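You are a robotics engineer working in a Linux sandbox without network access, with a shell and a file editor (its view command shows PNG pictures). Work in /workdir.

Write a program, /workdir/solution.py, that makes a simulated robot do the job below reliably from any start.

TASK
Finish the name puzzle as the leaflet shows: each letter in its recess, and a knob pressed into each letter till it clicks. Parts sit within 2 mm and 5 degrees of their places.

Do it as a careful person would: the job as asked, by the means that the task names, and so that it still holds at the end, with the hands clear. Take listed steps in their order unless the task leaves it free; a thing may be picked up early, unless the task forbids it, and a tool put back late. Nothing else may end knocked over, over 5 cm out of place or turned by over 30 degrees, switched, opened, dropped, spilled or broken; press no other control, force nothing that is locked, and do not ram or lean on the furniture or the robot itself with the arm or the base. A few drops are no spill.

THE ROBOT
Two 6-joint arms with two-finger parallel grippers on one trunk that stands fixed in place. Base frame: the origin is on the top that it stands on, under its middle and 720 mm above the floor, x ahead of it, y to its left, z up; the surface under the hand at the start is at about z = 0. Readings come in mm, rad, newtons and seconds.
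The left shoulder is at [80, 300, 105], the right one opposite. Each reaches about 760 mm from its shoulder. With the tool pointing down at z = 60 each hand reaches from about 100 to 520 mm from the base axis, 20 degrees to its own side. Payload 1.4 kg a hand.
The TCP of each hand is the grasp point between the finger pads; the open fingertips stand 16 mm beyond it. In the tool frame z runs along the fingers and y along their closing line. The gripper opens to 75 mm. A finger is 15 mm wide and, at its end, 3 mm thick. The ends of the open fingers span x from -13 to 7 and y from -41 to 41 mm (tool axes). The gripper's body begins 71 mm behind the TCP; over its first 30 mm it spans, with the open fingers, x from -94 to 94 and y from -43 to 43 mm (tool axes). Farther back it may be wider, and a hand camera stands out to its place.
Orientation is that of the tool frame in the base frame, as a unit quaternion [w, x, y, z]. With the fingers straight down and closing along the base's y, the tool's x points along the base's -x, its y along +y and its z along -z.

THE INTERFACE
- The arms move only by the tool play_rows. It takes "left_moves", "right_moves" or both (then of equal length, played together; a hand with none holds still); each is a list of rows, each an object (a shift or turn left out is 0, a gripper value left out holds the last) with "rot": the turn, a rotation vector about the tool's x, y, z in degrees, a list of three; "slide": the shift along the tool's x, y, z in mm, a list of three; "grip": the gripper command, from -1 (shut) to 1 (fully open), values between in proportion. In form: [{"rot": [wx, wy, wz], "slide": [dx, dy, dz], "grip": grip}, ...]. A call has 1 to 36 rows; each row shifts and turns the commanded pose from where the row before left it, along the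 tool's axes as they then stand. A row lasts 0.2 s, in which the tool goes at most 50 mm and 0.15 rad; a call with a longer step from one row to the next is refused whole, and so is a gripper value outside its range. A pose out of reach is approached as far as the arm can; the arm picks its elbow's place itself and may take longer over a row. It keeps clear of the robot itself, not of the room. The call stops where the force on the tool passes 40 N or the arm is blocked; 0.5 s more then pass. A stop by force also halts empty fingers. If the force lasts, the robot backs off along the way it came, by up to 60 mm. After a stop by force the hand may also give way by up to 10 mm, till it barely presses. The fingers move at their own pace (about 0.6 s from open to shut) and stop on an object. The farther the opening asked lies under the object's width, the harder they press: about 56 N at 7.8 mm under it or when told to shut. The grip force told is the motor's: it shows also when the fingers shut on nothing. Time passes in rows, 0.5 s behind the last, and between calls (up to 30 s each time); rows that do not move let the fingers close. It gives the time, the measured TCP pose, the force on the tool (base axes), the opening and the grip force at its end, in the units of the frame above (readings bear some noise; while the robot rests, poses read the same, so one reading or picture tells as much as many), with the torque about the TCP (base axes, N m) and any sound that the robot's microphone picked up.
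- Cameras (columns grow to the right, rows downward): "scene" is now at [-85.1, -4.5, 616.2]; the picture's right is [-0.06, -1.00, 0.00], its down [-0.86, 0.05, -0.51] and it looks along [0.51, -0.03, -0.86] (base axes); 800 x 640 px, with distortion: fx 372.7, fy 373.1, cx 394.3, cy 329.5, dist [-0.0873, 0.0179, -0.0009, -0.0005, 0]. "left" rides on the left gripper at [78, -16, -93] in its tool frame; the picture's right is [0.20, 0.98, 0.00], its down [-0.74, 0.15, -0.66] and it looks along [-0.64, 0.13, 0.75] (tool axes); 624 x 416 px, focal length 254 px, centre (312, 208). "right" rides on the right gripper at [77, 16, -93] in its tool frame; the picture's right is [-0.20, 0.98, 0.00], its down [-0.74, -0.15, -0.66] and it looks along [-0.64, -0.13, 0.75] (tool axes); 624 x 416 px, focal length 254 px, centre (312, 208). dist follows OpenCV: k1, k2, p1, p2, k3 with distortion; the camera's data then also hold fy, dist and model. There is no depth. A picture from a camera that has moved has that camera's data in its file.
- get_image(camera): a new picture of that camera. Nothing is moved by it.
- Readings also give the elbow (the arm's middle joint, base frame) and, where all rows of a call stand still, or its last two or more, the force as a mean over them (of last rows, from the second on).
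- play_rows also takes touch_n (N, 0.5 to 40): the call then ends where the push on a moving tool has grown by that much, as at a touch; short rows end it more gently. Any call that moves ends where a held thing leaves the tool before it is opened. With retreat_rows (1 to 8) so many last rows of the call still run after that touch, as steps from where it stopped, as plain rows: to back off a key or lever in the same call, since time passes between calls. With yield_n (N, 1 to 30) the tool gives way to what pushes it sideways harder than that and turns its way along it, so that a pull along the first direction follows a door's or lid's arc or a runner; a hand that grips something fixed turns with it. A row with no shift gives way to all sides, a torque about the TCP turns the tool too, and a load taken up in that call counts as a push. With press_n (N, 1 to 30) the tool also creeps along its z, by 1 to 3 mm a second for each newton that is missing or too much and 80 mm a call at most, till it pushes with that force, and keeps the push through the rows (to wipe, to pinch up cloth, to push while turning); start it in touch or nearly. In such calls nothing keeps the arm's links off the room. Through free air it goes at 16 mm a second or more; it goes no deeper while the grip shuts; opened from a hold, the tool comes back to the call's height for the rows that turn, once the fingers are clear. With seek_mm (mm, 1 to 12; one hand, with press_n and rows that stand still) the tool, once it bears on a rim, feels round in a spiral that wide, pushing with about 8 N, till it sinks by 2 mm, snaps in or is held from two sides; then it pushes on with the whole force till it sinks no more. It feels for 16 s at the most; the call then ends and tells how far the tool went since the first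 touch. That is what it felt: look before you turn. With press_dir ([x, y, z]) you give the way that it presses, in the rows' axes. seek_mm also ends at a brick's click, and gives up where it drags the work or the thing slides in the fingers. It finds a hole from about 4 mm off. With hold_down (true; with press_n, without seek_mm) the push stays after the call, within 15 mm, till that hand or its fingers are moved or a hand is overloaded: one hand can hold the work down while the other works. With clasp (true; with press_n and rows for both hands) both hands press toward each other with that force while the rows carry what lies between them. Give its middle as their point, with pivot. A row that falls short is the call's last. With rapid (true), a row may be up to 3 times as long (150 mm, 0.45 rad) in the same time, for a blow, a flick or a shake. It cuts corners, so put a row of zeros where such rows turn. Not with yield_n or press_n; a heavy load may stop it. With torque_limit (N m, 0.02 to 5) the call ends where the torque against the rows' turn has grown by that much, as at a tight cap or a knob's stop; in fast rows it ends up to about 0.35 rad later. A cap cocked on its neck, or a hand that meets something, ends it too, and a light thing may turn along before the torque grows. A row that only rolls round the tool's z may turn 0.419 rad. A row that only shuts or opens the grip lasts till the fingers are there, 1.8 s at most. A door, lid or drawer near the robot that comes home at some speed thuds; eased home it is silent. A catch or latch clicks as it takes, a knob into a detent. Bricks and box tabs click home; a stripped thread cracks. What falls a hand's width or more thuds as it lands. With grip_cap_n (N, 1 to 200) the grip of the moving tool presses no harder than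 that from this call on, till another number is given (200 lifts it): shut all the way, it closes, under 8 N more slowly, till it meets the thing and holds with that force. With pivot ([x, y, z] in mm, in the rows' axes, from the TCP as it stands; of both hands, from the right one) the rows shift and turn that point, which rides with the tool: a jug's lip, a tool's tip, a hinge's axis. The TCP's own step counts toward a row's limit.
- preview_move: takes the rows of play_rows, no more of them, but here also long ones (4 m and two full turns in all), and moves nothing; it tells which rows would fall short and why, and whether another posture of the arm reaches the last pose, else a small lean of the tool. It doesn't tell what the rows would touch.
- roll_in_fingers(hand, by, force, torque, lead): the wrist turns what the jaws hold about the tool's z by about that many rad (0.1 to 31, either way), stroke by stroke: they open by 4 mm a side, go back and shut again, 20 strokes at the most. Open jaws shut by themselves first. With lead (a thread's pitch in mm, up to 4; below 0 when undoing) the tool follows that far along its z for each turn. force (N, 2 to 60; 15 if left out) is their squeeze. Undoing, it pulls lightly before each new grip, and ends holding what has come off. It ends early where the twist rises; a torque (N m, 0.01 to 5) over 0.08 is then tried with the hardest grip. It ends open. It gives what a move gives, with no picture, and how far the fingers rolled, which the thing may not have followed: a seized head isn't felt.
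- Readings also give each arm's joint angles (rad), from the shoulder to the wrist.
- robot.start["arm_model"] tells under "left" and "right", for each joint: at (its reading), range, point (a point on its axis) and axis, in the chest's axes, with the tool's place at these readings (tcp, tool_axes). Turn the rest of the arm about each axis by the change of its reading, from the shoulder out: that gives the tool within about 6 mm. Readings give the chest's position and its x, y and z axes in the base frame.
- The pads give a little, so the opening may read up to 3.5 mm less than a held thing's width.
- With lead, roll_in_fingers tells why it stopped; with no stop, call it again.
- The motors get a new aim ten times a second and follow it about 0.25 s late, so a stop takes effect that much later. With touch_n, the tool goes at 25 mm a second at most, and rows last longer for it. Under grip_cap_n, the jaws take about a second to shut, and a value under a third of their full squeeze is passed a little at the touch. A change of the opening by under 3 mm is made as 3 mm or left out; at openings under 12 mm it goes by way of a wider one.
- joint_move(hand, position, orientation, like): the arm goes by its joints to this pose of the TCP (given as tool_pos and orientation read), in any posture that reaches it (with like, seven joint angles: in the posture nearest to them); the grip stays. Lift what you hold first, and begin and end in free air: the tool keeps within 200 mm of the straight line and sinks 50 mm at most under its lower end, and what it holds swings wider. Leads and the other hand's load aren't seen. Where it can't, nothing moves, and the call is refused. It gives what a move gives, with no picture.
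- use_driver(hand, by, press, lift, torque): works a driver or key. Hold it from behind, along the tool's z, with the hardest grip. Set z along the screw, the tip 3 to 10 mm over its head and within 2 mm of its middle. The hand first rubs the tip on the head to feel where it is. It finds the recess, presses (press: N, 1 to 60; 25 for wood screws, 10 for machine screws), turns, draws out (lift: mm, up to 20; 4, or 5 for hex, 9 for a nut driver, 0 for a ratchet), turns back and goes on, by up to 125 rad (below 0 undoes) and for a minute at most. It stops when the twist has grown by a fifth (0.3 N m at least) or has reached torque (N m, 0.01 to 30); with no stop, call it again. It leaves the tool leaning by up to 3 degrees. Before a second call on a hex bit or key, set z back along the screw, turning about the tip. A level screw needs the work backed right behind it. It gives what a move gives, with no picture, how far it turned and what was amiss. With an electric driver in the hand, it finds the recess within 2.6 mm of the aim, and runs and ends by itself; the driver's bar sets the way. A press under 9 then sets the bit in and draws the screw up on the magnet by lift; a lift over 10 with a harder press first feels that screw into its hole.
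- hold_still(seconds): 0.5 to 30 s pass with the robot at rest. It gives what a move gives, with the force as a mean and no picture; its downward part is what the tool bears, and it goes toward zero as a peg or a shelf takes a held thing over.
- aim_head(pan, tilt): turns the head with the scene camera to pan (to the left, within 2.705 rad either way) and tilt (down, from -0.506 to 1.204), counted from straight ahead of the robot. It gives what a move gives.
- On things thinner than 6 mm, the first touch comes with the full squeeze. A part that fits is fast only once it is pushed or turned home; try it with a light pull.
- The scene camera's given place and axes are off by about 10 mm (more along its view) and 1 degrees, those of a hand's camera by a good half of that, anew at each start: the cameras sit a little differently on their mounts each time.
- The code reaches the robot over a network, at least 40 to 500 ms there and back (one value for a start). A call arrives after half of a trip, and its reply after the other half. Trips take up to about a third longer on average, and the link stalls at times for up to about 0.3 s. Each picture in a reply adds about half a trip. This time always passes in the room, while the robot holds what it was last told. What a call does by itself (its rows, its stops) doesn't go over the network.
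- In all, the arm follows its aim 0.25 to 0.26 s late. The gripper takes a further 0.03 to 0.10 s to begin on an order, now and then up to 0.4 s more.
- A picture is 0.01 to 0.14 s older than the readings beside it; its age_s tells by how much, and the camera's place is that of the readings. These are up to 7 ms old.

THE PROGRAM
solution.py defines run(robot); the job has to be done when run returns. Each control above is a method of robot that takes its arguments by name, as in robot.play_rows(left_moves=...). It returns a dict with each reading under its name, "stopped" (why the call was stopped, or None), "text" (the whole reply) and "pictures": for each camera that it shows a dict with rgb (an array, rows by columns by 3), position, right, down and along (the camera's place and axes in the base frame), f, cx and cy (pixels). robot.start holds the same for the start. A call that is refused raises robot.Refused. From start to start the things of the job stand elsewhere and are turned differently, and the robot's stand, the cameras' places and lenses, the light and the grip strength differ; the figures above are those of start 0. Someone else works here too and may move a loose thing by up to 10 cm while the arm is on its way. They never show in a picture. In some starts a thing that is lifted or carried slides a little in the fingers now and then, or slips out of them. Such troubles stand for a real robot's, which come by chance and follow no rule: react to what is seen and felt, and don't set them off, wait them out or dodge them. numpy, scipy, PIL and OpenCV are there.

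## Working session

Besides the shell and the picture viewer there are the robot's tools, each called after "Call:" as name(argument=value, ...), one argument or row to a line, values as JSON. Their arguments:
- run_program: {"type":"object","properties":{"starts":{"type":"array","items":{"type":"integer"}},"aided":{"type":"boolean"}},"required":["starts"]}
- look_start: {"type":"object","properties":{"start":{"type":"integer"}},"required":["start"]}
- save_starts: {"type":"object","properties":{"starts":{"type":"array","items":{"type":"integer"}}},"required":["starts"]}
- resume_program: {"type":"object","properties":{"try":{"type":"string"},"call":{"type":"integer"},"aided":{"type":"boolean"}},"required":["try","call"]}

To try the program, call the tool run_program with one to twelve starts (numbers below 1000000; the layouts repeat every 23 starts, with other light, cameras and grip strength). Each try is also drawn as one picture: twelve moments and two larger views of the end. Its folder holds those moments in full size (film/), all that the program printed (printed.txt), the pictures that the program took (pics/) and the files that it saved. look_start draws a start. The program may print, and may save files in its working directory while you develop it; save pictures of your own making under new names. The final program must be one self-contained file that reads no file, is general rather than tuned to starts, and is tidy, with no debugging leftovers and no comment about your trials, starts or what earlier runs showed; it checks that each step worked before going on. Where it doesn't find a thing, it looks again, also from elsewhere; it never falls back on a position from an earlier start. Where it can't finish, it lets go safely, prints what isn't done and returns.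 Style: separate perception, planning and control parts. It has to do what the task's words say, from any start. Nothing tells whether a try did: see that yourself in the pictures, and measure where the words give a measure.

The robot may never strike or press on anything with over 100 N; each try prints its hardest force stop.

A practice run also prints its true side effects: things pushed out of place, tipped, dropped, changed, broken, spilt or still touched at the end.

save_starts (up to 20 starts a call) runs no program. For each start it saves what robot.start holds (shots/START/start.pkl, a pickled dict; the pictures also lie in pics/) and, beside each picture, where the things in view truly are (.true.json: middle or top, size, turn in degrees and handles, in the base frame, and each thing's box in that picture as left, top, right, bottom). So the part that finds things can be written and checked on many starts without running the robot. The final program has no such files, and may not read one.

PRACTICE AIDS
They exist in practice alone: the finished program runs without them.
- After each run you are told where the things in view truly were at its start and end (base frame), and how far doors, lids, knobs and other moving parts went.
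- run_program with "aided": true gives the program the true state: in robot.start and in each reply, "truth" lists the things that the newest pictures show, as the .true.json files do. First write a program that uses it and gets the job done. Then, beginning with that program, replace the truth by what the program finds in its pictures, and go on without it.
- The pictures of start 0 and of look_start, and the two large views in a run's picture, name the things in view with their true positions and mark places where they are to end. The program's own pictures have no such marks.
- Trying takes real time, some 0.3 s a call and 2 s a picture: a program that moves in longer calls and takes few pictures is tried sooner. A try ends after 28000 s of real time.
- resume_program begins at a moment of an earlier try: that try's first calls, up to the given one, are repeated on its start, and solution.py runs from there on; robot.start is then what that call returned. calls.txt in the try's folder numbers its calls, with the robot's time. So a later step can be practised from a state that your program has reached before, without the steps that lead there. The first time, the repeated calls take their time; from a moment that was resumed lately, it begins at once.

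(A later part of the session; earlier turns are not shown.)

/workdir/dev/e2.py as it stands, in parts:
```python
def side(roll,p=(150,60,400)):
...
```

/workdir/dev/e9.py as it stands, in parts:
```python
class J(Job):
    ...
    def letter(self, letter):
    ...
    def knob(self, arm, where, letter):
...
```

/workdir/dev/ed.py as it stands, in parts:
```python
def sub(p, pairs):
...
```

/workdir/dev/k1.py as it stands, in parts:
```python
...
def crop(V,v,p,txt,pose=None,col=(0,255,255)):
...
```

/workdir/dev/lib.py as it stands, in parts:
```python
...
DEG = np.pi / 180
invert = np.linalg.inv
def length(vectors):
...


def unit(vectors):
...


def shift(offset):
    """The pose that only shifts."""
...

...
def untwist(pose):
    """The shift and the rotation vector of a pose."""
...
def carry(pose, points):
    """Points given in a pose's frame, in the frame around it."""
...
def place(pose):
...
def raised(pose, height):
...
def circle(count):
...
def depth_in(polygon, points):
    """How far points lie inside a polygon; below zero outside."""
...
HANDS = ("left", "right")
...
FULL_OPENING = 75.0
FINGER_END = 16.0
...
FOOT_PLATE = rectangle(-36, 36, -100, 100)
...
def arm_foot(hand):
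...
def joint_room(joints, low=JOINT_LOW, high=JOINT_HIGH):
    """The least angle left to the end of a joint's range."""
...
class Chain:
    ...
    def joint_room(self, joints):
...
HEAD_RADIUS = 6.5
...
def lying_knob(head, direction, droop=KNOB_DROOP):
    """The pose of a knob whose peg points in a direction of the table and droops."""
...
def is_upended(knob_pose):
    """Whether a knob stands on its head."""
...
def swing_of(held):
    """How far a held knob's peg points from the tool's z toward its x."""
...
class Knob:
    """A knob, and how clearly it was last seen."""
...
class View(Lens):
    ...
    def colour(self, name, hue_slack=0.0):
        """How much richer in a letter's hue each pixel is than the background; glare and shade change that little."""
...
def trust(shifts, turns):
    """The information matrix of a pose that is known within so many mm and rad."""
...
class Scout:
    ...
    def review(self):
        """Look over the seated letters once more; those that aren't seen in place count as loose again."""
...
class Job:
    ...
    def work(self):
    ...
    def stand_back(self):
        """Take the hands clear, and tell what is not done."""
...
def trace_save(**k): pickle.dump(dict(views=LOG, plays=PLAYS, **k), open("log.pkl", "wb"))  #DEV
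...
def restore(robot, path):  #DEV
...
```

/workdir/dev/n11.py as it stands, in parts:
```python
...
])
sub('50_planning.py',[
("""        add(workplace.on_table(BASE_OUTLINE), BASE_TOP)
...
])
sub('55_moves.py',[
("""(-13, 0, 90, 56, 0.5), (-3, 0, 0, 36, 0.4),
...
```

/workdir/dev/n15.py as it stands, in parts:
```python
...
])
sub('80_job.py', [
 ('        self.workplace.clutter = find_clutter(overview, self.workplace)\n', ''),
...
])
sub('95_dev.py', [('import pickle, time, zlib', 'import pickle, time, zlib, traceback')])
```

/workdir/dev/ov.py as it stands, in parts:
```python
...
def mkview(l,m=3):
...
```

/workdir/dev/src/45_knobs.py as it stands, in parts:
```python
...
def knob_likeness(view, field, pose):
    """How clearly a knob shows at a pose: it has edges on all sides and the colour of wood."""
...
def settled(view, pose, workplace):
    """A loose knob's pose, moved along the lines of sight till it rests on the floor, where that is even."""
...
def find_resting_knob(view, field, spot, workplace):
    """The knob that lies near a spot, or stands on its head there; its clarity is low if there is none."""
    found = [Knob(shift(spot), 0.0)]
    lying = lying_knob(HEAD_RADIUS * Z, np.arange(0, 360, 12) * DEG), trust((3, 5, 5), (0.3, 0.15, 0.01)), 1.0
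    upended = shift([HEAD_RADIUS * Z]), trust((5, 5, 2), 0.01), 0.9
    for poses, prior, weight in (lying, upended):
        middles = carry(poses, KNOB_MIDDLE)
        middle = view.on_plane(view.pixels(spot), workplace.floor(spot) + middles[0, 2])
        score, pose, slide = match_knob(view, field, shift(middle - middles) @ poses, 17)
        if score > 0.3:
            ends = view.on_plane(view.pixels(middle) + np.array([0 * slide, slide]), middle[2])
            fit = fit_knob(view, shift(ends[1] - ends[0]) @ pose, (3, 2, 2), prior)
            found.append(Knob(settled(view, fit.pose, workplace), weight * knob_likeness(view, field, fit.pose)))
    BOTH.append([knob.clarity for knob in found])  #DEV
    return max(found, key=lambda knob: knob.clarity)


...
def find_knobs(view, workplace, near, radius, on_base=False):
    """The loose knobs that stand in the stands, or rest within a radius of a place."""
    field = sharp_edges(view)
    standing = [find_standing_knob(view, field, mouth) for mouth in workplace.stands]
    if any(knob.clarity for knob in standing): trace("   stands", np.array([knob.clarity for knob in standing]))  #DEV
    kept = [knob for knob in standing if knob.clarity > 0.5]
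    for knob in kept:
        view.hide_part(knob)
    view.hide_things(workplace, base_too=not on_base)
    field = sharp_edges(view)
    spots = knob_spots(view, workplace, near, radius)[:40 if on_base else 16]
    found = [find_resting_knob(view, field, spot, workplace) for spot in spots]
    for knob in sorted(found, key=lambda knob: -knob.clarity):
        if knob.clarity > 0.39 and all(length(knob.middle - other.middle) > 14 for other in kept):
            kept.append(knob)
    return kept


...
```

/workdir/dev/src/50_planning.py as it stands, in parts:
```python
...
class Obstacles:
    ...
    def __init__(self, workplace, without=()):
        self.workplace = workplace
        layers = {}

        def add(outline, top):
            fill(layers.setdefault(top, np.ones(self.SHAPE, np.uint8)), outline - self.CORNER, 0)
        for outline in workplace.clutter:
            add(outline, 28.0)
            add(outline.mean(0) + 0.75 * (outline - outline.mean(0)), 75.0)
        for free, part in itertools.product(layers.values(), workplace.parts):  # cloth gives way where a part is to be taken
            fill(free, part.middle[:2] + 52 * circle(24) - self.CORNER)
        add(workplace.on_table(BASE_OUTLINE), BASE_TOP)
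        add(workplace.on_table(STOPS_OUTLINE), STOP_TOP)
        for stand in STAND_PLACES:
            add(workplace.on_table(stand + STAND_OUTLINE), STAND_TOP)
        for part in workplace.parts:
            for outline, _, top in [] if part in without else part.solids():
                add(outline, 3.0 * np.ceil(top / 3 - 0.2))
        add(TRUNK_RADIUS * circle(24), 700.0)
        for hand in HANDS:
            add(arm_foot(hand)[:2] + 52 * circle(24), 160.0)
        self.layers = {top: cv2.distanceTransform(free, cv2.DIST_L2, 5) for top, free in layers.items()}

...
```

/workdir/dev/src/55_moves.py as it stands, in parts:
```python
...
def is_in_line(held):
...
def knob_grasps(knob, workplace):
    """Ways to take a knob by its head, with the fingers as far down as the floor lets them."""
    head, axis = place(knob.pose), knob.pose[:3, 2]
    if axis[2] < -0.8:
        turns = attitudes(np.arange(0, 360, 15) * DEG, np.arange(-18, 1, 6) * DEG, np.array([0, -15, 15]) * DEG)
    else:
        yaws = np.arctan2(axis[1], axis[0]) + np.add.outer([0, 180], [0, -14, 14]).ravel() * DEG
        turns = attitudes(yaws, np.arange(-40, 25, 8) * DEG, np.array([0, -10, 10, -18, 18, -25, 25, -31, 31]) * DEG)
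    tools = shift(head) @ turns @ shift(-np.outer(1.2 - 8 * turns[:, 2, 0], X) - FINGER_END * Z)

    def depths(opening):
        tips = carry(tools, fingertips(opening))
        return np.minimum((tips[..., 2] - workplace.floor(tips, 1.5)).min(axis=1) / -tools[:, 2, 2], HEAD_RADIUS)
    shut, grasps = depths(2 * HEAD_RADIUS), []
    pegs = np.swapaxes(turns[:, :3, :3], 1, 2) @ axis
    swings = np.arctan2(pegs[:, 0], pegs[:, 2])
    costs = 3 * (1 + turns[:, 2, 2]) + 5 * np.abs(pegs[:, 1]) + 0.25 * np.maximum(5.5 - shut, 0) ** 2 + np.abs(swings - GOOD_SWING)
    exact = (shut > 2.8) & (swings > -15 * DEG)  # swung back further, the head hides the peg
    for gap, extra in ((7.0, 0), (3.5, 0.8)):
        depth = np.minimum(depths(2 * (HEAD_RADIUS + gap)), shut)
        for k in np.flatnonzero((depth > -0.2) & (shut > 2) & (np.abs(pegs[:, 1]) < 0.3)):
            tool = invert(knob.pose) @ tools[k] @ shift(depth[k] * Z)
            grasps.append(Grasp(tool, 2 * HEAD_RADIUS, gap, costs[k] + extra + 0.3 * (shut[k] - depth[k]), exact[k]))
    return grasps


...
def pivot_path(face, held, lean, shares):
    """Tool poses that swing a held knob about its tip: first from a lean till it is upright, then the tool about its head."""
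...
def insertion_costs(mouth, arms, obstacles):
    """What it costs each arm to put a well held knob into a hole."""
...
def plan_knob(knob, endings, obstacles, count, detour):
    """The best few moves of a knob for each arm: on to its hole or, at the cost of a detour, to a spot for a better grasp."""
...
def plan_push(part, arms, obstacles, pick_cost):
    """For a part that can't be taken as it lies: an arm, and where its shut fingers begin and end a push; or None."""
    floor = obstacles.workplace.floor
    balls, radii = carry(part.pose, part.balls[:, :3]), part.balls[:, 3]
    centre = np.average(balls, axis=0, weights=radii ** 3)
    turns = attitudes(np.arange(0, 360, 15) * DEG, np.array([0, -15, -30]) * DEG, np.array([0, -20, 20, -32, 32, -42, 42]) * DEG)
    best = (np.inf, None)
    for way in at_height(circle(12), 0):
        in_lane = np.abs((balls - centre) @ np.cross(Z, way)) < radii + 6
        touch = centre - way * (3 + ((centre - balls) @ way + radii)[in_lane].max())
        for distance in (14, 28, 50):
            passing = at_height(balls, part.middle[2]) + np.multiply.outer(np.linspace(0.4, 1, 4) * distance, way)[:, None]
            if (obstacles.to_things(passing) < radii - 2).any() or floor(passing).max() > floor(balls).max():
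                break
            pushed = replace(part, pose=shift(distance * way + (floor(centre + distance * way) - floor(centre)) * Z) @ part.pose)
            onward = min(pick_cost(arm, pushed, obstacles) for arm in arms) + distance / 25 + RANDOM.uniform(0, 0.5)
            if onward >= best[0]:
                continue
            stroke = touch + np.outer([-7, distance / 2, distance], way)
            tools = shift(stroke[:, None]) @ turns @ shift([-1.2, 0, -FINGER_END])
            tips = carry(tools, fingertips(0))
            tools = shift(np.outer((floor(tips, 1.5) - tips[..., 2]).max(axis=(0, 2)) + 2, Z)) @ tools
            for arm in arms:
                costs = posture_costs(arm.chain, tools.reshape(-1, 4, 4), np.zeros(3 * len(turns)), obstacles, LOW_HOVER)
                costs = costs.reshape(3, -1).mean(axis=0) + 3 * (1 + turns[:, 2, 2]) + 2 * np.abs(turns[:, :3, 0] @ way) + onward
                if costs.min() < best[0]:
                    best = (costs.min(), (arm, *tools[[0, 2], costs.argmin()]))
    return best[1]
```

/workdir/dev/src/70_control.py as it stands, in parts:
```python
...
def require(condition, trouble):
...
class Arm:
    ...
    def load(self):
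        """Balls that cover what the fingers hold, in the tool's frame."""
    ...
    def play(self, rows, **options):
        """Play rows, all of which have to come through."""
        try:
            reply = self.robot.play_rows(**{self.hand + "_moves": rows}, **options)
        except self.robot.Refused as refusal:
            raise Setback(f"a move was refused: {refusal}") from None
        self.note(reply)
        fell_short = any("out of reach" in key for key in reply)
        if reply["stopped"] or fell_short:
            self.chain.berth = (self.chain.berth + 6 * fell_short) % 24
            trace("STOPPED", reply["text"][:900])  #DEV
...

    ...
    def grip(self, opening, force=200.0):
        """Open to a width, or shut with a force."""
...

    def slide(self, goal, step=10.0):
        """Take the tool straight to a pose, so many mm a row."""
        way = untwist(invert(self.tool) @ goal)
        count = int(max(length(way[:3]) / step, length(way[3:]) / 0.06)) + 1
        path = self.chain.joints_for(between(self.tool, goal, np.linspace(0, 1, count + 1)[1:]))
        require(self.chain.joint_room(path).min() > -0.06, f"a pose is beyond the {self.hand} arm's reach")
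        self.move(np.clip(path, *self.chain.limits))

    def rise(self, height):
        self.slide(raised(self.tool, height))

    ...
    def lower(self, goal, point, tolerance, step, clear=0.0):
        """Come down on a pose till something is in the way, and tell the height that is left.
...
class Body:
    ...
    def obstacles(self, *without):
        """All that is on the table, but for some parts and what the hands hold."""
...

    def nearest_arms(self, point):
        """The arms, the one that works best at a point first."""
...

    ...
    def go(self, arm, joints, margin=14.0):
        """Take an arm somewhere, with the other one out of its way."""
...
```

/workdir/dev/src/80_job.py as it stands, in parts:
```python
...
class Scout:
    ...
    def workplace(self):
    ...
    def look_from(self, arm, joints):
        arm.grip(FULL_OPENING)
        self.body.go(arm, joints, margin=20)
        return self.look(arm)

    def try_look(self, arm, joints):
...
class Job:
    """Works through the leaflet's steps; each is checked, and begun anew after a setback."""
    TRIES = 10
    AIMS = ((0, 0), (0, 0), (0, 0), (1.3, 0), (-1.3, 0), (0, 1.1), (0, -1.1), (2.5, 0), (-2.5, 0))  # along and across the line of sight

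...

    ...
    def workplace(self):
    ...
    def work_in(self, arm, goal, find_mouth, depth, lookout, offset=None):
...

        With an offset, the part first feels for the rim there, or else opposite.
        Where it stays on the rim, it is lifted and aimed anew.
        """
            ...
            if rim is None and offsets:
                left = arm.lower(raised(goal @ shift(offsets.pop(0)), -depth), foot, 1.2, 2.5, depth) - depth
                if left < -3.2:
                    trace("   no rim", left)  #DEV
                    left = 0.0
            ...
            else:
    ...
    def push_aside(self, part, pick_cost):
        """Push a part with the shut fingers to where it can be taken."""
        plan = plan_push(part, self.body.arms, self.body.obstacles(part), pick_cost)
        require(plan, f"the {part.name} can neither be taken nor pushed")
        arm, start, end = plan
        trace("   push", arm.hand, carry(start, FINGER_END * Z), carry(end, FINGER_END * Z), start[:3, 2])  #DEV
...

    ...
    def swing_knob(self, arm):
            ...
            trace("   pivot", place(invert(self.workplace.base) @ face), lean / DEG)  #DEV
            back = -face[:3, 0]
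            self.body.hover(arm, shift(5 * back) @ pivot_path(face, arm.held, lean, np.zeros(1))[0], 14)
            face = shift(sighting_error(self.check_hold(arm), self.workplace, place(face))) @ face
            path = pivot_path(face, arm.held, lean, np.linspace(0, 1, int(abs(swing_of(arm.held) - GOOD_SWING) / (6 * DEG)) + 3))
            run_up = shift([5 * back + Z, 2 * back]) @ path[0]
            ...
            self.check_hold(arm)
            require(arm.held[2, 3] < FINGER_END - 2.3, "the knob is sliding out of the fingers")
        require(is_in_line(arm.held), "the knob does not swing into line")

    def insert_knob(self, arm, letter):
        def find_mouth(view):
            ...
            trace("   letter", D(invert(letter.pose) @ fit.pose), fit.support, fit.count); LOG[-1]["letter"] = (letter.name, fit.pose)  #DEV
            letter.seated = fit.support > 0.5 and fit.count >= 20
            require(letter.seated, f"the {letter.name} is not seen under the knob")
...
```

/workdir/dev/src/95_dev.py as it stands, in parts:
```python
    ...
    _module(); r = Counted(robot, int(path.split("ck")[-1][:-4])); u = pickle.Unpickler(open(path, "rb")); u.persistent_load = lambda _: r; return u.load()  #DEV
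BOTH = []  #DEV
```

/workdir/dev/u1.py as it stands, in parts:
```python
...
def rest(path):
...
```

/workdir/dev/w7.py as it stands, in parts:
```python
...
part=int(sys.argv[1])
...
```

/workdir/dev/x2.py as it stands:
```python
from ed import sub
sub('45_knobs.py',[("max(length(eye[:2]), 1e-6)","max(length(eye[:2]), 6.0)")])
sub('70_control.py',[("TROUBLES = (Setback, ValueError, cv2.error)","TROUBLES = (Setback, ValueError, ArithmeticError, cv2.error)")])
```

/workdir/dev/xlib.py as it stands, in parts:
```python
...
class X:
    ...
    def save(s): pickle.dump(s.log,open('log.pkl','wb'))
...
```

```bash
cd /workdir; grep "^\[2[1-3]\]" runs/028_start71/trace.txt | sed 's/  */ /g' | cut -c1-110 | awk '/lower/{n++; if(n%2==0)next} {print}' | head -70; grep -h "no rim\| left -\?[0-9]\| in -" runs/028_*/trace.txt | sed 's/  */ /g' | awk '{printf "%s ", $2" "$3" "$4; if($2=="in") printf "\n"}' | grep "rim\|left" | sed 's/ in.*//' | awk '{print}' | sort | head -70 | tr '\n' ';'
```

```text
[21] held 0.66 73 [-2.48 0.22 2.27 -0.69 -0.2 -1. ]
[21] held 0.70 85 [-4.4 0.03 5.95 -2.34 -3.49 -2.58]
[22] held 0.67 82 [-0.38 0.24 1.31 0.07 -1.73 0.03]
[22] held 0.69 85 [-0.85 0.3 2.59 -0.15 -2.94 -0.08]
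[22] seat 0.98 193 [ 1.54 0.63 1.21 -0.07 -0.17 0. ]
[22] aim [ 1.76 3.88 34.43] depth 0.00
[22] lower -3.00 [ 0.47 -0.61 -9.57] 1.00 [ 0.75 -0.27 -0. ]
[22] lower 0.18 [ 1.26 -0.34 -4.67] -0.40 [ 0.7 -0.24 0.12]
[22] lower 0.00 [-1.05 -0.07 -3.45] 0.30 [ 0.02 -0.33 -0.04]
[22] lower 1.40 [-0.72 0.29 -1.45] 0.60 [-0.22 -0.36 0.35]
[22] no rim -4.68
[22] lower -3.00 [ 2.46 1.66 -12.29] -1.70 [-0.26 0.12 -0.14]
[22] lower 3.42 [ 0.58 0.23 -14.91] -0.30 [-0.62 0.06 -0.03]
[22] lower 0.00 [ -0.14 -1.11 -10.71] 1.20 [0.09 0.21 0.01]
[22] lower 0.00 [ 0.14 0.49 -6.22] 1.10 [-0.04 0.3 -0.23]
[22] lower 0.00 [ 0.09 0.25 -4.36] 0.30 [ 0.2 0.15 -0.3 ]
[22] lower 0.00 [ 0.85 -0.07 -2.45] 0.90 [ 0.25 0.25 -0.24]
[22] lower 1.01 [-1.07 -0.47 -1.42] 1.30 [-0.19 0.25 -0.4 ]
[22] no rim -4.56
[22] lower -3.00 [ 0.92 -0.02 -4.71] -2.70 [ 0.12 -0.16 0.47]
[22] lower 1.42 [-0.24 -0.45 -5.14] 0.00 [-0.2 -0.03 0.26]
[22] lower 0.00 [-0.97 0.99 -4.32] 0.00 [-0.14 0.08 -0.1 ]
[22] lower 0.00 [ 0.93 1.37 -1.94] 0.60 [-0.08 0.08 -0.12]
[22] lower 0.00 [ 0.66 0.62 -0.84] 0.40 [ 0.13 0.02 -0.18]
[23] held 0.68 84 [-0.9 0.22 1.95 -0.03 -1.31 0.25]
[23] held 0.61 73 [-0.78 0.33 2.49 -0.06 -2.18 0.36]
[23] seat 0.97 162 [ 0.47 1.31 1.17 -0.05 -0.17 -0.05]
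[23] aim [-1.01 -1.22 1.89] depth 0.00
[23] lower -3.00 [ 1.01 1.26 -6.11] 0.70 [ 0.24 1.34 -0.45]
[23] lower 0.00 [ 1.75 -2.72 -3.32] 0.20 [ 0.43 1.23 -0.25]
[23] lower 1.14 [-0.5 1.07 -4.21] 0.70 [ 0.01 0.27 -0.2 ]
[23] lower 1.62 [-0.78 0.07 -3.89] 1.00 [-0.15 0.31 -0.04]
[23] lower 0.00 [ 2.32 -0.21 -0.61] -0.20 [ 0.52 -0.28 0.61]
[23] in -3.64 0 0
calibrated left 10 no rim -4.68 no rim -4.56;calibrated left 7 left -0.00 ;calibrated left 7 left -0.07 ;calibrated left 7 left -0.10 ;calibrated left 7 left -0.28 ;calibrated left 7 left -0.35 ;calibrated left 7 left -0.39 ;calibrated left 7 left -0.62 ;calibrated left 7 left 0.15 ;calibrated left 7 left 0.18 ;calibrated left 7 left 0.25 ;calibrated left 7 left 0.92 ;left -0.01 ;left -0.01 ;left -0.03 ;left -0.09 ;left -0.09 ;left -0.17 ;left -0.19 ;left -0.20 ;left -0.30  left 0.15 ;left -0.32 ;left -0.33 ;left -0.33  left -2.38 ;left -0.46  left 0.21 ;left -0.47 ;left -0.49 ;left -0.53 ;left -0.56 ;left -0.64  left -1.69 ;left -0.73 ;left -0.77 ;left -0.78 ;left -0.85 ;left -0.89 ;left -0.89  left -0.40 ;left -0.90 ;left -1.00 ;left -1.09 ;left -1.15 ;left -1.16 ;left -1.17 ;left -1.25 ;left -1.30 ;left -1.35 ;left -1.38 ;left -1.42 ;left -1.49 ;left -1.50  left 0.77  left 0.05 ;left -1.55 ;left -1.79 ;left -1.90 ;left -1.96 ;left -1.97 ;left -2.17 ;left -2.20 ;left -2.43 ;left -2.51  left 1.32  left 0.09 ;left -2.52 ;left -2.54 ;left -2.66 ;left 0.02 ;left 0.21 ;left 0.39 ;left 0.44 ;left 0.69 ;left 0.74 ;left 0.87 ;left 0.90  left -2.08 ;left 0.93 ;
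```

```bash
cd /workdir; grep -h "^\[[0-9]*\]    letter \[" runs/02[68]_*/trace.txt | awk '{print $(NF-1), $NF}' | sort -n | head -14 | tr '\n' ';'; echo; sed -n '/^def find_held_letter/,/^def /p' dev/src/40_parts.py; grep -h "^\[48\]" runs/028_start77/trace.txt | grep held; grep -h "^\[22\]" runs/028_start79/trace.txt | grep held; cd dev; cat > w12.py <<'E'
from u1 import *
ims=[]
for s,k in ((77,48),(79,22),(90,81),(83,44)):
    l=load(f'028_start{s}')['views'][k-1]
    ims.append(Image.fromarray(np.uint8(l['picture']['rgb'])).crop((160,60,480,330)).resize((480,405)))
s=Image.new('RGB',(960,810))
for i,im in enumerate(ims): s.paste(im,((i%2)*480,(i//2)*405))
s.save('/workdir/m1.png')
E
python3 w12.py
```

```text
0.00 0;0.49 49;0.55 54;0.56 52;0.57 52;0.60 56;0.63 73;0.64 75;0.65 60;0.65 62;0.66 60;0.66 77;0.68 62;0.68 64;
def find_held_letter(view, name, tool, expected):
    """The pose in the tool's frame of a letter between the fingers, which may have slid; or None."""
    fits = []
    for reaches, turns in (((7, 5, 3, 2, 2), (0.015, 0.06, 0.015)), ((14, 10, 7, 5, 3, 2, 2), (0.08, 0.25, 0.1))):
        prior = trust_moved(trust((reaches[0] / 2, 0.6, reaches[0] / 3), turns), expected)
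        fits.append(fit_letter(view, name, tool @ expected, reaches, prior))
        trace("      held", fits[-1].support, fits[-1].count, D(expected @ invert(tool @ expected) @ fits[-1].pose @ invert(expected)))  #DEV
    fit = fits[int(fits[1].count > 1.15 * fits[0].count)]
    return invert(tool) @ fit.pose if fit.support > 0.4 and fit.count >= 25 else None


def find_clutter(view, workplace):
[48]       held 0.71 20 [ 0.43 -0.18  0.53  0.13 -2.75  0.62]
[48]       held 0.71 20 [ 0.61 -0.01  0.82  0.72 -3.96  1.26]
[22]       held 0.00 0 [ 0. -0.  0.  0. -0. -0.]
[22]       held 0.00 0 [ 0. -0.  0.  0. -0. -0.]
```

View /workdir/m1.png

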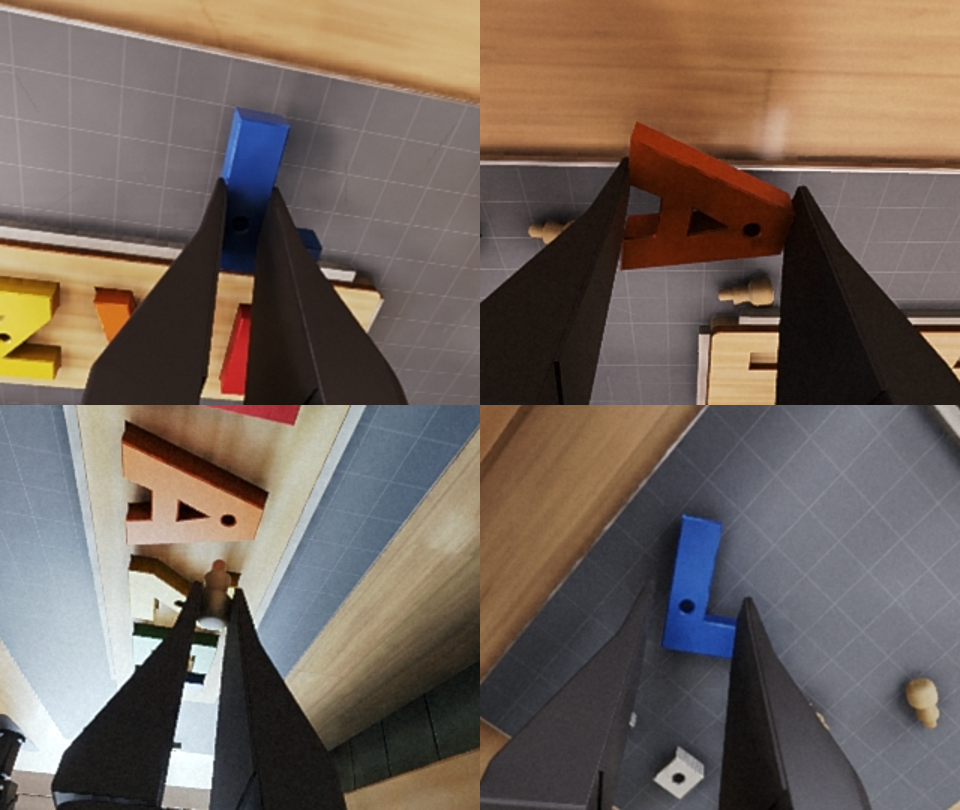

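```bash
cd /workdir; sed -n '1,/^def find_held_letter/p' dev/src/40_parts.py; grep -n "COLOURS\|def hue" -A7 dev/src/30_perception.py | head -70
```

```text
# ======================================================================================
# Perception: letters
# ======================================================================================


def letter_outline(name, eye):
    """Edge points of a letter's top for an eye in its frame, and which of them border on something else than its sides."""
    outline = OUTLINES[name]
    points, along, normals = along_sides(outline, 2.0, 1.5)
    steepness = ((eye[:2] - points) * normals).sum(1) / (eye[2] - LETTER_THICKNESS)
    beside = at_height(points + 1.5 * normals, LETTER_THICKNESS)
    past = [beside + (beside - eye) * depth / (eye[2] - LETTER_THICKNESS) for depth in np.linspace(0, LETTER_THICKNESS, 5)]
    free = (steepness <= 0) & np.all([depth_in(outline, points) < -0.5 for points in past], axis=0)
    keep, ring = free | (np.abs(steepness) > 0.2), circle(12)
    points = np.r_[at_height(points[keep], LETTER_THICKNESS - LETTER_BEVEL),
                   at_height(HOLES[name] + HOLE_RADIUS * ring, LETTER_THICKNESS - 0.3)]
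    return (points, at_height(np.r_[along[keep], ring[:, ::-1] * [-1, 1]], 0), at_height(np.r_[normals[keep], -ring], 0),
            np.r_[free[keep], np.ones(len(ring), bool)])


def letter_edges(view, colour, name, pose, reach):
    """Look for the border of a letter's colour and, once close, for the edges between its top and its sides."""
    points, along, outward, on_outline = letter_outline(name, carry(invert(pose), view.eye))
    keep = view.sees(carry(pose, points)) & (on_outline | (reach < 4))
    pixels, normals = view.edge_normals(pose, points[keep], along[keep], outward[keep])
    across = slopes(view.smooth, pixels, normals, reach)
    offsets, peaks = strongest(np.maximum(-across @ TINTS[name], 0) + 0.5 * length(across) * ~on_outline[keep, None])
    found = (peaks > 2.5) & (lookup(colour, pixels + (offsets[:, None] - 2.5) * normals) > 0.15)
    return Edges(points[keep], normals, offsets, found, on_outline[keep])


def fit_letter(view, name, pose, reaches, prior):
    colour = blurred(view.colour(name, 14), 0.8)
    return fit_pose(view, pose, lambda pose, reach: letter_edges(view, colour, name, pose, reach), reaches, prior)


def find_seat(view, name, workplace, is_empty):
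    """A letter's pose in its recess as a view has it, by the rims; its neighbours count less, since they have some play."""
    filled = [Letter(letter.name, seat_pose(workplace.base, letter.name)) for letter in workplace.letters.values()
              if (not is_empty if letter.name == name else letter.seated)]
    empty = [other for other in NAME if all(letter.name != other for letter in filled)]
    colours = {letter.name: blurred(view.colour(letter.name, 14), 0.8) for letter in filled
               if 0 < abs(RECESS_PLACES[letter.name] - RECESS_PLACES[name]) < 140}
    bare, to_base = view.without(filled), invert(seat_pose(np.eye(4), name))

    def measure(seat, reach):
        sets = [rim_edges(bare, empty, seat @ to_base, reach).picked(to_base)]
        for other, colour in colours.items():
            frame = seat_pose(to_base, other)
            sets.append(letter_edges(view, colour, other, seat @ frame, reach).picked(frame, 2 + 4 * is_empty))
        return Edges(*map(np.concatenate, zip(*sets)))
    seat = seat_pose(workplace.base, name)
    fit = fit_pose(view, seat, measure, (6, 4, 3, 2, 2), trust((1.5, 1.5, 0.7), 0.003))
    trace("      seat", fit.support, fit.count, D(invert(seat) @ fit.pose))  #DEV
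    return fit.pose if fit.support > 0.45 and fit.count >= 12 else seat


def letter_template(name, angle, sweep, cell, half):
    """A letter seen in its top's plane, where its foot seems swept aside: 1 on it, -1 beside it."""
    top = carry(turn(Z, angle), at_height(OUTLINES[name], 0))[:, :2]
    body = np.zeros((2 * half + 1,) * 2, np.uint8)
    for share in np.linspace(0, 1, 6):
        fill(body, (top + share * sweep) / cell + half)
    return ((2.0 * body - cv2.dilate(body, np.ones((11, 11)))) / body.sum()).astype(np.float32)


def find_letter(view, name, workplace, near, radius):
    """The best fit of a letter that lies within a radius of a place, or None."""
    cell, half, window = 1.5, 38, 50
    frame = shift(at_height(near, BOARD_TOP + LETTER_THICKNESS))
    colour, seen = view.flattened(np.minimum(2 * view.colour(name), 1), frame, (radius + window * cell,) * 2, cell)
    evidence = ((2 * colour - 1) * seen).astype(np.float32)
    heaps = (cv2.blur(colour * seen, (27, 27)) - cv2.blur(colour * seen, (91, 91)))[window:-window, window:-window]
    trials = []
    for _ in range(4):
        _, height, _, (column, row) = cv2.minMaxLoc(heaps)
        cv2.circle(heaps, (column, row), 22, 0.0, -1)
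        spot = place(frame) + [column * cell - radius, row * cell - radius, 0]
        if height < 0.12 or not workplace.in_work_area(spot):
            continue
        patch = evidence[row:row + 2 * window + 1, column:column + 2 * window + 1]
        sweep = (view.eye - spot)[:2] * LETTER_THICKNESS / (view.eye[2] - BOARD_TOP)
        for angle in np.arange(0, 360, 8) * DEG:
            scores = cv2.matchTemplate(patch, letter_template(name, angle, sweep, cell, half), cv2.TM_CCORR)
            _, score, _, corner = cv2.minMaxLoc(scores)
            top = spot + at_height((np.array(corner) + half - window) * cell, 0)
            top += (view.eye - top) * (workplace.floor(top) - BOARD_TOP) / (view.eye - top)[2]
            trials.append((score, shift(top - LETTER_THICKNESS * Z) @ turn(Z, angle)))
    fits = []
    for score, pose in sorted(trials, key=lambda trial: -trial[0])[:4]:
        if score > 0.25:
            reach = np.clip(round(5 * view.scale(place(pose))), 3, 9)
            fits.append(fit_letter(view, name, pose, (reach, reach, 4, 3, 2, 2), trust((20, 20, 4), (0.1, 0.1, 0.3))))
    fits = [fit for fit in fits if fit.support > 0.62 and fit.count >= 45]
    return max(fits, key=lambda fit: fit.count * fit.support, default=None)


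def seat_misfit(view, name, workplace):
    """How far a letter's corners seem to be from their places in the recess, in units of what a view can tell."""
    seat = find_seat(view, name, workplace, False)
    fit = fit_letter(view, name, seat, (6, 4, 3, 2, 2), trust(3, 0.05))
    corners = at_height(OUTLINES[name], LETTER_THICKNESS)
    misses, sights = carry(fit.pose, corners) - carry(seat, corners), unit(view.eye - carry(seat, corners))
    nearer = (misses * sights).sum(1)  # a letter can lie too high, but not too low
    misfit = np.hypot(length(np.cross(misses, sights)) / 0.7, np.maximum(nearer / 1.8, -nearer / 3.5)).max()
    trace("   recess", name, fit.support, fit.count, D(invert(seat) @ fit.pose), misses[:, 2].max(), "misfit", misfit)  #DEV
    return misfit if fit.support > 0.6 and fit.count >= 35 else np.inf


def sighting_error(view, workplace, point):
    """How far from where it is thought to be a view shows the seated letter nearest to a point."""
    letter = min((letter for letter in workplace.letters.values() if letter.seated), key=lambda letter: length(letter.middle - point))
    fit = fit_letter(view, letter.name, letter.pose, (6, 4, 3, 2, 2), trust((2, 2, 1.5), (0.005, 0.005, 0.02)))
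    trace("   sighted", letter.name, fit.support, fit.count, place(fit.pose) - place(letter.pose))  #DEV
    return (place(fit.pose) - place(letter.pose)) * (fit.support > 0.7 and fit.count >= 20)


def find_held_letter(view, name, tool, expected):
149:        low, high, least, most = COLOURS[name]
150-        hue, saturation, value = cv2.split(cv2.cvtColor(self.smooth / 255, cv2.COLOR_RGB2HSV))
151-        off_hue = np.abs((hue - (low + high) / 2 + 180) % 360 - 180) - (high - low) / 2
152-        richness = saturation * np.sqrt(value)
153-        background = richness[(off_hue < 12) & (richness < most) & (value > 0.3)]
154-        level = max(np.percentile(background, 70) if background.size > 3000 else 0, least)
155-        return np.clip(0.5 + (hue_slack - off_hue) / 6, 0, 1) * np.clip((richness - level - 0.03) / (0.6 * level + 0.12), 0, 1)
156-
```

```bash
cd /workdir/dev; cat > w13.py <<'E'
from u1 import *
l=load('028_start79')['views'][21]; v=mkview(l)
hsv=cv2.cvtColor(v.smooth/255,cv2.COLOR_RGB2HSV)
for (x,y) in ((160+int(190/1.5),60+int(180/1.5)),(160+int(230/1.5),60+int(250/1.5)),(300,100),(200,200)):
    print(x,y,v.smooth[y,x],hsv[y,x],hsv[y,x,1]*np.sqrt(hsv[y,x,2]),v.colour('A',14)[y,x])
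hue,s,val=cv2.split(hsv); rich=s*np.sqrt(val); off=np.abs((hue-27+180)%360-180)-15
bg=rich[(off<12)&(rich<0.5)&(val>0.3)]; print(np.percentile(bg,70))
E
python3 w13.py
```

```text
286 180 [70.   22.99  4.91] [16.67  0.93  0.27] 0.48713985 0.031724006
313 226 [80.3  25.77  6.03] [15.95  0.92  0.31] 0.51900524 0.11408071
300 100 [158.18 103.51  61.4 ] [26.11  0.61  0.62] 0.48184812 0.018047426
200 200 [57.79 51.62 50.93] [5.97 0.12 0.23] 0.056510907 0.0
0.44486523
```

```bash
cd /workdir/dev; grep -n "slide(.*,.*[0-9])$" src/*.py | head; cat > x3.py <<'E'
from ed import sub
sub('45_knobs.py',[
('''trust((3, 5, 5), (0.3, 0.15, 0.01)), 1.0
    upended = shift([HEAD_RADIUS * Z]), trust((5, 5, 2), 0.01), 0.9
    for poses, prior, weight in (lying, upended):''','''trust((3, 5, 5), (0.3, 0.15, 0.01)), 0.39
    upended = shift([HEAD_RADIUS * Z]), trust((5, 5, 2), 0.01), 0.63
    for poses, prior, least in (lying, upended):'''),
('''stands on its head there; its clarity is low if there is none."""
    found = [Knob(shift(spot), 0.0)]''','''stands on its head there; or None."""
    found = []'''),
('''            found.append(Knob(settled(view, fit.pose, workplace), weight * knob_likeness(view, field, fit.pose)))
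    BOTH.append([knob.clarity for knob in found])  #DEV
    return max(found, key=lambda knob: knob.clarity)''','''            if (clarity := knob_likeness(view, field, fit.pose)) > least:
                found.append(Knob(settled(view, fit.pose, workplace), clarity))
    return max(found, key=lambda knob: knob.clarity, default=None)'''),
('''    for knob in sorted(found, key=lambda knob: -knob.clarity):
        if knob.clarity > 0.39 and all(''','''    for knob in sorted(filter(None, found), key=lambda knob: -knob.clarity):
        if all('''),
])
sub('95_dev.py',[("BOTH = []  #DEV\n","")])
sub('40_parts.py',[("fit.support > 0.4 and fit.count >= 25 else None","fit.support > 0.4 and fit.count >= 16 else None")])
sub('50_planning.py',[("arm_foot(hand)[:2] + 52 * circle(24), 160.0","arm_foot(hand)[:2] + 44 * circle(24), 160.0")])
sub('55_moves.py',[
('''    head, axis = place(knob.pose), knob.pose[:3, 2]
    if axis[2] < -0.8:''','''    head, axis = place(knob.pose), knob.pose[:3, 2]
    if is_upended(knob.pose):
        return []
    if axis[2] < -0.8:'''),
('''begin and end a push; or None."""
    floor = obstacles.workplace.floor
''','''begin and end a push; or None.

    A knob that stands on its head is pushed high up, which lays it on its side.
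    """
    floor, topple = obstacles.workplace.floor, isinstance(part, Knob) and is_upended(part.pose)
'''),
("np.array([0, -15, -30]) * DEG, np.array([0, -20, 20, -32, 32, -42, 42]) * DEG)","np.array([15, 0, -15, -30]) * DEG, np.array([0, -20, 20, -32, 32, -42, 42]) * DEG)"),
("        for distance in (14, 28, 50):\n","        pose = lying_knob(place(part.pose), np.arctan2(way[1], way[0])) if topple else part.pose\n        for distance in (14, 28, 50, 80):\n"),
("floor(centre)) * Z) @ part.pose)","floor(centre)) * Z) @ pose)"),
(".max(axis=(0, 2)) + 2, Z)) @ tools",".max(axis=(0, 2)) + 2 + 13 * topple, Z)) @ tools"),
])
sub('70_control.py',[
("self.chain.berth = (self.chain.berth + 6 * fell_short) % 24","self.chain.berth = min(self.chain.berth + 6 * fell_short, 18)"),
('''    def slide(self, goal, step=10.0):
        """Take the tool straight to a pose, so many mm a row."""
        way = untwist(invert(self.tool) @ goal)
        count = int(max(length(way[:3]) / step, length(way[3:]) / 0.06)) + 1''','''    def slide(self, goal, shortfall=0.06):
        """Take the tool straight to a pose; joints at the end of their range may fall short by some angle."""
        way = untwist(invert(self.tool) @ goal)
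        count = int(max(length(way[:3]) / 10, length(way[3:]) / 0.06)) + 1'''),
("self.chain.joint_room(path).min() > -0.06,","self.chain.joint_room(path).min() > -shortfall,"),
("        self.slide(raised(self.tool, height))","        self.slide(raised(self.tool, height), 0.3)"),
('''    def nearest_arms(self, point):''','''    def draw_closer(self):
        """Let the arms come closer to the robot itself from now on; false if they can't."""
        berths = [arm.chain.berth for arm in self.arms]
        for arm in self.arms:
            arm.chain.berth = max(arm.chain.berth - 3, -6)
        return max(berths) > -6

    def nearest_arms(self, point):'''),
])
sub('80_job.py',[
('''        arm.grip(FULL_OPENING)
        self.body.go(arm, joints, margin=20)
''','''        self.body.go(arm, joints, margin=20)
        arm.grip(FULL_OPENING)
'''),
("    TRIES = 10","    TRIES = 14"),
('''        plan = plan_push(part, self.body.arms, self.body.obstacles(part), pick_cost)
        require(plan, f"the {part.name} can neither be taken nor pushed")
''','''        while not (plan := plan_push(part, self.body.arms, self.body.obstacles(part), pick_cost)):
            require(self.body.draw_closer(), f"the {part.name} can neither be taken nor pushed")
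'''),
('''        With an offset, the part first feels for the rim there, or else opposite.
''','''        With an offset, the part first feels for the rim there and, if it may have dropped in, opposite.
'''),
('''                left = arm.lower(raised(goal @ shift(offsets.pop(0)), -depth), foot, 1.2, 2.5, depth) - depth
                if left < -3.2:
''','''                left = arm.lower(raised(goal @ shift(offsets.pop(0)), -depth - 4), foot, 1.2, 2.5, depth + 4) - depth - 4
                if left < -3.2 and offsets:
'''),
('''            back = -face[:3, 0]
''','''            back, swing = -face[:3, 0], swing_of(arm.held)
'''),
('''            path = pivot_path(face, arm.held, lean, np.linspace''','''            if abs(swing_of(arm.held) - swing) > 25 * DEG or is_in_line(arm.held):
                continue
            path = pivot_path(face, arm.held, lean, np.linspace'''),
('''            require(arm.held[2, 3] < FINGER_END - 2.3, "the knob is sliding out of the fingers")''',
'''            require(arm.held[2, 3] < FINGER_END - (0.6 if is_in_line(arm.held) else 2.0), "the knob is sliding out of the fingers")'''),
("letter.seated = fit.support > 0.5 and fit.count >= 20","letter.seated = fit.support > 0.4 and fit.count >= 20"),
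])
E
python3 x3.py; ./build.sh; cat > v11.py <<'E'
from v9 import *
import sys,os
def sim2(j,knob,letter):
    W=j.workplace; arms=j.body.arms; log=[]
    for step in range(3):
        for a in arms: a.chain.berth=0.0
        endings=insertion_costs(letter.mouth,arms,j.body.obstacles())
        moves=plan_knob(knob,endings,j.body.obstacles(knob),2,6)
        if moves: return log+[f'pick {min(m.cost for m in moves):.1f}']
        while not (plan:=plan_push(knob,arms,j.body.obstacles(knob),knob_pick_cost)):
            if not j.body.draw_closer(): return log+['STUCK']
        a,s,e=plan; way=place(e)-place(s)
        if is_upended(knob.pose): knob.pose=lying_knob(place(knob.pose),np.arctan2(way[1],way[0]))
        knob.pose=shift(way-7*unit(way))@knob.pose
        knob.pose=raised(knob.pose,W.floor(place(knob.pose))+6.5-knob.pose[2,3]); log.append(f'push {a.hand[0]} b{a.chain.berth} {way[:2].round()} z{carry(s,FINGER_END*Z)[2]:.0f}')
    return log+['LOOP']
rng=np.random.default_rng(int(sys.argv[1]))
j=rest('/workdir/runs/028_start75/ck1146.pkl'); W=j.workplace
if sys.argv[1]=='0':
    print(sim2(j,W.knobs[0],W.letters['L']))
    W.knobs=[Knob(shift([200,10,12.5]))]; print(sim2(j,W.knobs[0],W.letters['L']))
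for it in range(int(sys.argv[2])):
    while True:
        p=np.array([rng.uniform(102,130),rng.choice([-1,1])*rng.uniform(190,410),6.5])
        pose=lying_knob(p,rng.uniform(0,6.28)); k=Knob(pose); sh=carry(pose,k.shell)
        if np.ptp(W.floor(sh))==0 and all(depth_in(arm_foot(h)[:2]+FOOT_PLATE,sh).max()<-2 for h in HANDS): break
    W.knobs=[k]; t=time.time()
    print(p[:2].round(),round(np.arctan2(pose[1,2],pose[0,2])/DEG),sim2(j,k,W.letters['L']),round(time.time()-t,1),flush=True)
E
time (OMP_NUM_THREADS=1 python3 v11.py 0 16 > o0.txt & OMP_NUM_THREADS=1 python3 v11.py 1 18 > o1.txt; wait); cat o0.txt o1.txt
```

```text
2664 solution.py
['push l b0.0 [ 0. 87.] z4', 'pick 8.4']
['push r b0.0 [ 0. 21.] z21', 'pick 3.3']
[120. 199.] 6 ['pick 9.3'] 0.3
[ 125. -391.] -142 ['pick 5.5'] 0.5
[122. 396.] -66 ['pick 12.0'] 0.2
[122. 380.] -165 ['pick 4.9'] 0.6
[ 110. -283.] 10 ['push r b0.0 [ 0. 87.] z5', 'pick 11.0'] 4.1
[113. 409.] -7 ['push l b0.0 [ 0. 57.] z3', 'pick 3.0'] 5.0
[121. 341.] 140 ['push l b0.0 [17. 30.] z4', 'pick 4.6'] 4.7
[ 111. -386.] -24 ['push r b0.0 [-44. -75.] z4', 'pick 8.5'] 6.4
[ 112. -316.] 116 ['push r b-6.0 [ 0. 87.] z5', 'push r b0.0 [ 0. 87.] z5', 'pick 8.0'] 17.2
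[119. 276.] -40 ['push l b0.0 [ -0. -87.] z4', 'pick 10.7'] 3.4
[ 108. -327.] 30 ['push r b-6.0 [28. 49.] z5', 'push l b0.0 [ 0. 87.] z4', 'pick 9.4'] 17.2
[ 125. -243.] -45 ['pick 12.7'] 0.2
[115. 241.] 19 ['pick 13.7'] 0.2
[113. 234.] 33 ['push l b0.0 [ -0. -87.] z4', 'pick 5.1'] 5.9
[118. 338.] 72 ['push l b0.0 [17. 30.] z4', 'pick 11.0'] 3.5
[ 128. -270.] 38 ['push l b0.0 [ 0. 57.] z4', 'pick 10.7'] 3.2
[116. 222.] -19 ['pick 12.0'] 0.3
[111. 283.] -62 ['push l b-6.0 [28. 49.] z4', 'pick 14.3'] 9.3
[113. 196.] -89 ['push l b0.0 [  0. -35.] z3', 'pick 9.3'] 7.2
[117. 263.] -76 ['push l b0.0 [ -0. -87.] z4', 'pick 10.4'] 4.6
[ 108. -248.] -90 ['push r b-3.0 [ 0. 87.] z4', 'pick 3.9'] 10.2
[ 110. -406.] -14 ['push r b0.0 [-29. -49.] z4', 'pick 9.0'] 6.8
[ 122. -309.] 100 ['push r b0.0 [ 28. -49.] z5', 'pick 4.5'] 5.7
[ 106. -304.] 42 ['STUCK'] 7.3
[119. 361.] -139 ['push l b0.0 [ 0. 87.] z4', 'pick 3.0'] 4.5
[ 128. -306.] 165 ['pick 8.0'] 0.4
[ 116. -356.] 53 ['push r b0.0 [ -0. -87.] z4', 'pick 4.0'] 6.7
[ 125. -363.] 69 ['pick 13.4'] 0.2
[124. 232.] 29 ['pick 11.2'] 0.2
[126. 383.] 170 ['pick 3.8'] 0.6
[110. 192.] -128 ['push l b0.0 [-29. -49.] z4', 'pick 8.9'] 8.2
[ 122. -252.] 77 ['pick 14.9'] 0.3
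[120. 367.] -13 ['pick 11.5'] 0.2
[ 119. -195.] -118 ['pick 6.8'] 0.4
real	1m23.721s
user	2m32.090s
sys	0m3.855s
```

```bash
cd /workdir/dev; grep -n "checkpoint" ../runs/028_start80/trace.txt | tail -8; cat build.sh; cat > e20.py <<'E'
def run(robot):
    t = robot.start["time_s"]
    path = "/workdir/runs/028_start75/ck1111.pkl" if abs(t - 1796.2) < 1 else "/workdir/runs/028_start80/ck%d.pkl" % CK80
    job = restore(robot, path)
    job.body.robot.n = 0
    try:
        job.work(); job.scout.review(); job.work(); job.stand_back()
    finally:
        trace_save(base=job.workplace.base)
E
grep -n " 1999.8 s\| 1999\.[0-9] s" ../runs/028_start80/calls.txt
```

```text
1093:[82] checkpoint 1041
1173:[87] checkpoint 1120
1177:[89] checkpoint 1128
1182:[92] checkpoint 1134
1189:[94] checkpoint 1143
1194:[98] checkpoint 1159
1335:[108] checkpoint 1291
1483:[116] checkpoint 1417
#!/bin/bash
# build.sh [extra file]   -> solution.py with dev hooks ;  build.sh final -> without
cd /workdir
if [ "$1" = final ]; then cat dev/src/[1-8]*.py | grep -v '#DEV$' > solution.py
else cat dev/src/*.py > dev/lib.py; cat dev/lib.py $1 > solution.py; fi
python -m py_compile solution.py && wc -l solution.py
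1120:1120 1999.8 s play_rows
```

```bash
cd /workdir/dev; sed -i 's/ck%d.pkl" % CK80/ck1120.pkl"/' e20.py; ./build.sh dev/e20.py
```

```text
2673 solution.py
```

Call:
resume_program(
  try="028_start80",
  call=1120,
)

```text
start 80: the program ran to its end; ended at 2294 s after 139 calls; force stops 0; side effects: none; picture: runs/029_start80/film.png
truly, at the start (base frame, mm): puzzle letter middle [329.0, -357.0, 14.0], turned -120.0 degrees; puzzle letter middle [190.0, -249.0, 14.0], turned 74.0 degrees; puzzle letter middle [211.0, 195.0, 14.0], turned -35.0 degrees; puzzle letter middle [151.0, -333.0, 13.0], turned 2.0 degrees; puzzle letter middle [366.0, 216.0, 14.0], turned 127.0 degrees; puzzle knob middle [340.0, 275.0, 12.0], turned 72.0 degrees; puzzle knob middle [245.0, 290.0, 12.0], turned -65.0 degrees; puzzle knob middle [142.0, 189.0, 8.0], turned 152.0 degrees; puzzle knob middle [187.0, -397.0, 12.0], turned -117.0 degrees; puzzle knob middle [178.0, -465.0, 12.0], turned -95.0 degrees; yellow t-shirt middle [140.0, 540.0, 32.0], its own corners (two of the hem, then the upper outer ends) [[144.0, 461.0, 1.0], [141.0, 533.0, 1.0], [244.0, 579.0, 1.0], [65.0, 479.0, 1.0]], the middle of its top edge [165.0, 634.0, 2.0], 21% lying open; name puzzle base middle [295.0, -50.0, 12.0], turned -90.0 degrees; project board middle [275.0, -50.0, 8.0], turned -90.0 degrees; leaflet middle [523.0, 1.0, 273.0], turned -89.0 degrees; dish of teal paint middle [710.0, 340.0, 148.0], turned 90.0 degrees; foam dauber middle [700.0, 430.0, 190.0], turned 90.0 degrees
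truly, at the end (base frame, mm): puzzle letter middle [295.0, 79.0, 21.0], turned 90.0 degrees; puzzle letter middle [295.0, 12.0, 21.0], turned -90.0 degrees; puzzle letter middle [295.0, -54.0, 21.0], turned -90.0 degrees; puzzle letter middle [295.0, -118.0, 21.0], turned -90.0 degrees; puzzle letter middle [295.0, -180.0, 21.0], turned -90.0 degrees; puzzle knob middle [295.0, -54.0, 34.0], turned -83.0 degrees; puzzle knob middle [295.0, -107.0, 34.0], turned -80.0 degrees; puzzle knob middle [287.0, -168.0, 34.0], turned 90.0 degrees; puzzle knob middle [295.0, 79.0, 34.0], turned -91.0 degrees; puzzle knob middle [310.0, 12.0, 34.0], turned -70.0 degrees; yellow t-shirt middle [140.0, 540.0, 32.0], its own corners (two of the hem, then the upper outer ends) [[144.0, 461.0, 1.0], [141.0, 533.0, 1.0], [244.0, 579.0, 1.0], [65.0, 479.0, 1.0]], the middle of its top edge [165.0, 634.0, 2.0], 21% lying open
The puzzle is finished.
```

Call:
resume_program(
  try="028_start75",
  call=1111,
)

```text
start 75: the program ran to its end; ended at 3429 s after 446 calls; force stops 0; side effects: none; picture: runs/030_start75/film.png
truly, at the start (base frame, mm): puzzle letter middle [164.0, -117.0, 14.0], turned -128.0 degrees; puzzle letter middle [176.0, -245.0, 14.0], turned 103.0 degrees; puzzle letter middle [149.0, 590.0, 11.0], turned 179.0 degrees; puzzle letter middle [372.0, -219.0, 14.0], turned 31.0 degrees; puzzle letter middle [347.0, 467.0, 14.0], turned 18.0 degrees; puzzle knob middle [335.0, 525.0, 22.0], turned -90.0 degrees; puzzle knob middle [255.0, 616.0, 6.0], turned 90.0 degrees; puzzle knob middle [295.0, -167.0, 12.0], turned -77.0 degrees; puzzle knob middle [241.0, -103.0, 12.0], turned -4.0 degrees; yellow t-shirt middle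 [140.0, 740.0, 32.0], its own corners (two of the hem, then the upper outer ends) [[144.0, 661.0, 1.0], [141.0, 733.0, 1.0], [244.0, 779.0, 1.0], [65.0, 679.0, 1.0]], the middle of its top edge [165.0, 834.0, 2.0], 21% lying open; round gift tag middle [715.0, -232.0, 154.0], turned 90.0 degrees; badge shell middle [725.0, -380.0, 143.0], turned 90.0 degrees; gift tag rack middle [715.0, -160.0, 147.0], turned 90.0 degrees; round gift tag middle [715.0, -160.0, 154.0], turned 90.0 degrees; badge shell middle [725.0, -455.0, 143.0], turned 90.0 degrees
truly, at the end (base frame, mm): puzzle letter middle [294.0, 279.0, 21.0], turned -90.0 degrees; puzzle letter middle [294.0, 211.0, 21.0], turned -90.0 degrees; puzzle letter middle [294.0, 146.0, 21.0], turned 90.0 degrees; puzzle letter middle [294.0, 80.0, 21.0], turned -90.0 degrees; puzzle letter middle [294.0, 19.0, 21.0], turned -89.0 degrees; puzzle knob middle [294.0, 279.0, 34.0], turned 90.0 degrees; puzzle knob middle [294.0, 91.0, 34.0], turned 101.0 degrees; puzzle knob middle [309.0, 211.0, 34.0], turned 124.0 degrees; puzzle knob middle [294.0, 146.0, 34.0], turned 56.0 degrees; yellow t-shirt middle [140.0, 740.0, 32.0], its own corners (two of the hem, then the upper outer ends) [[144.0, 661.0, 1.0], [141.0, 733.0, 1.0], [244.0, 779.0, 1.0], [65.0, 679.0, 1.0]], the middle of its top edge [165.0, 834.0, 2.0], 21% lying open
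Setback at the L: a knob is no longer where it was.
Setback at the L: a knob is no longer where it was.
Setback at the L: a knob is no longer where it was.
Setback at the L: a knob is no longer where it was.
Setback at the L: a knob is no longer where it was.
Setback at the L: a knob is no longer where it was.
Setback at the L: a knob is no longer where it was.
Setback at the L: a knob is no longer where it was.
Setback at the L: a knob is no longer where it was.
Setback at the L: a knob is no longer where it was.
Setback at the L: the knob can neither be taken nor pushed.
Setback at the L: a knob is no longer where it was.
Not done: no knob has clicked into the L.
```

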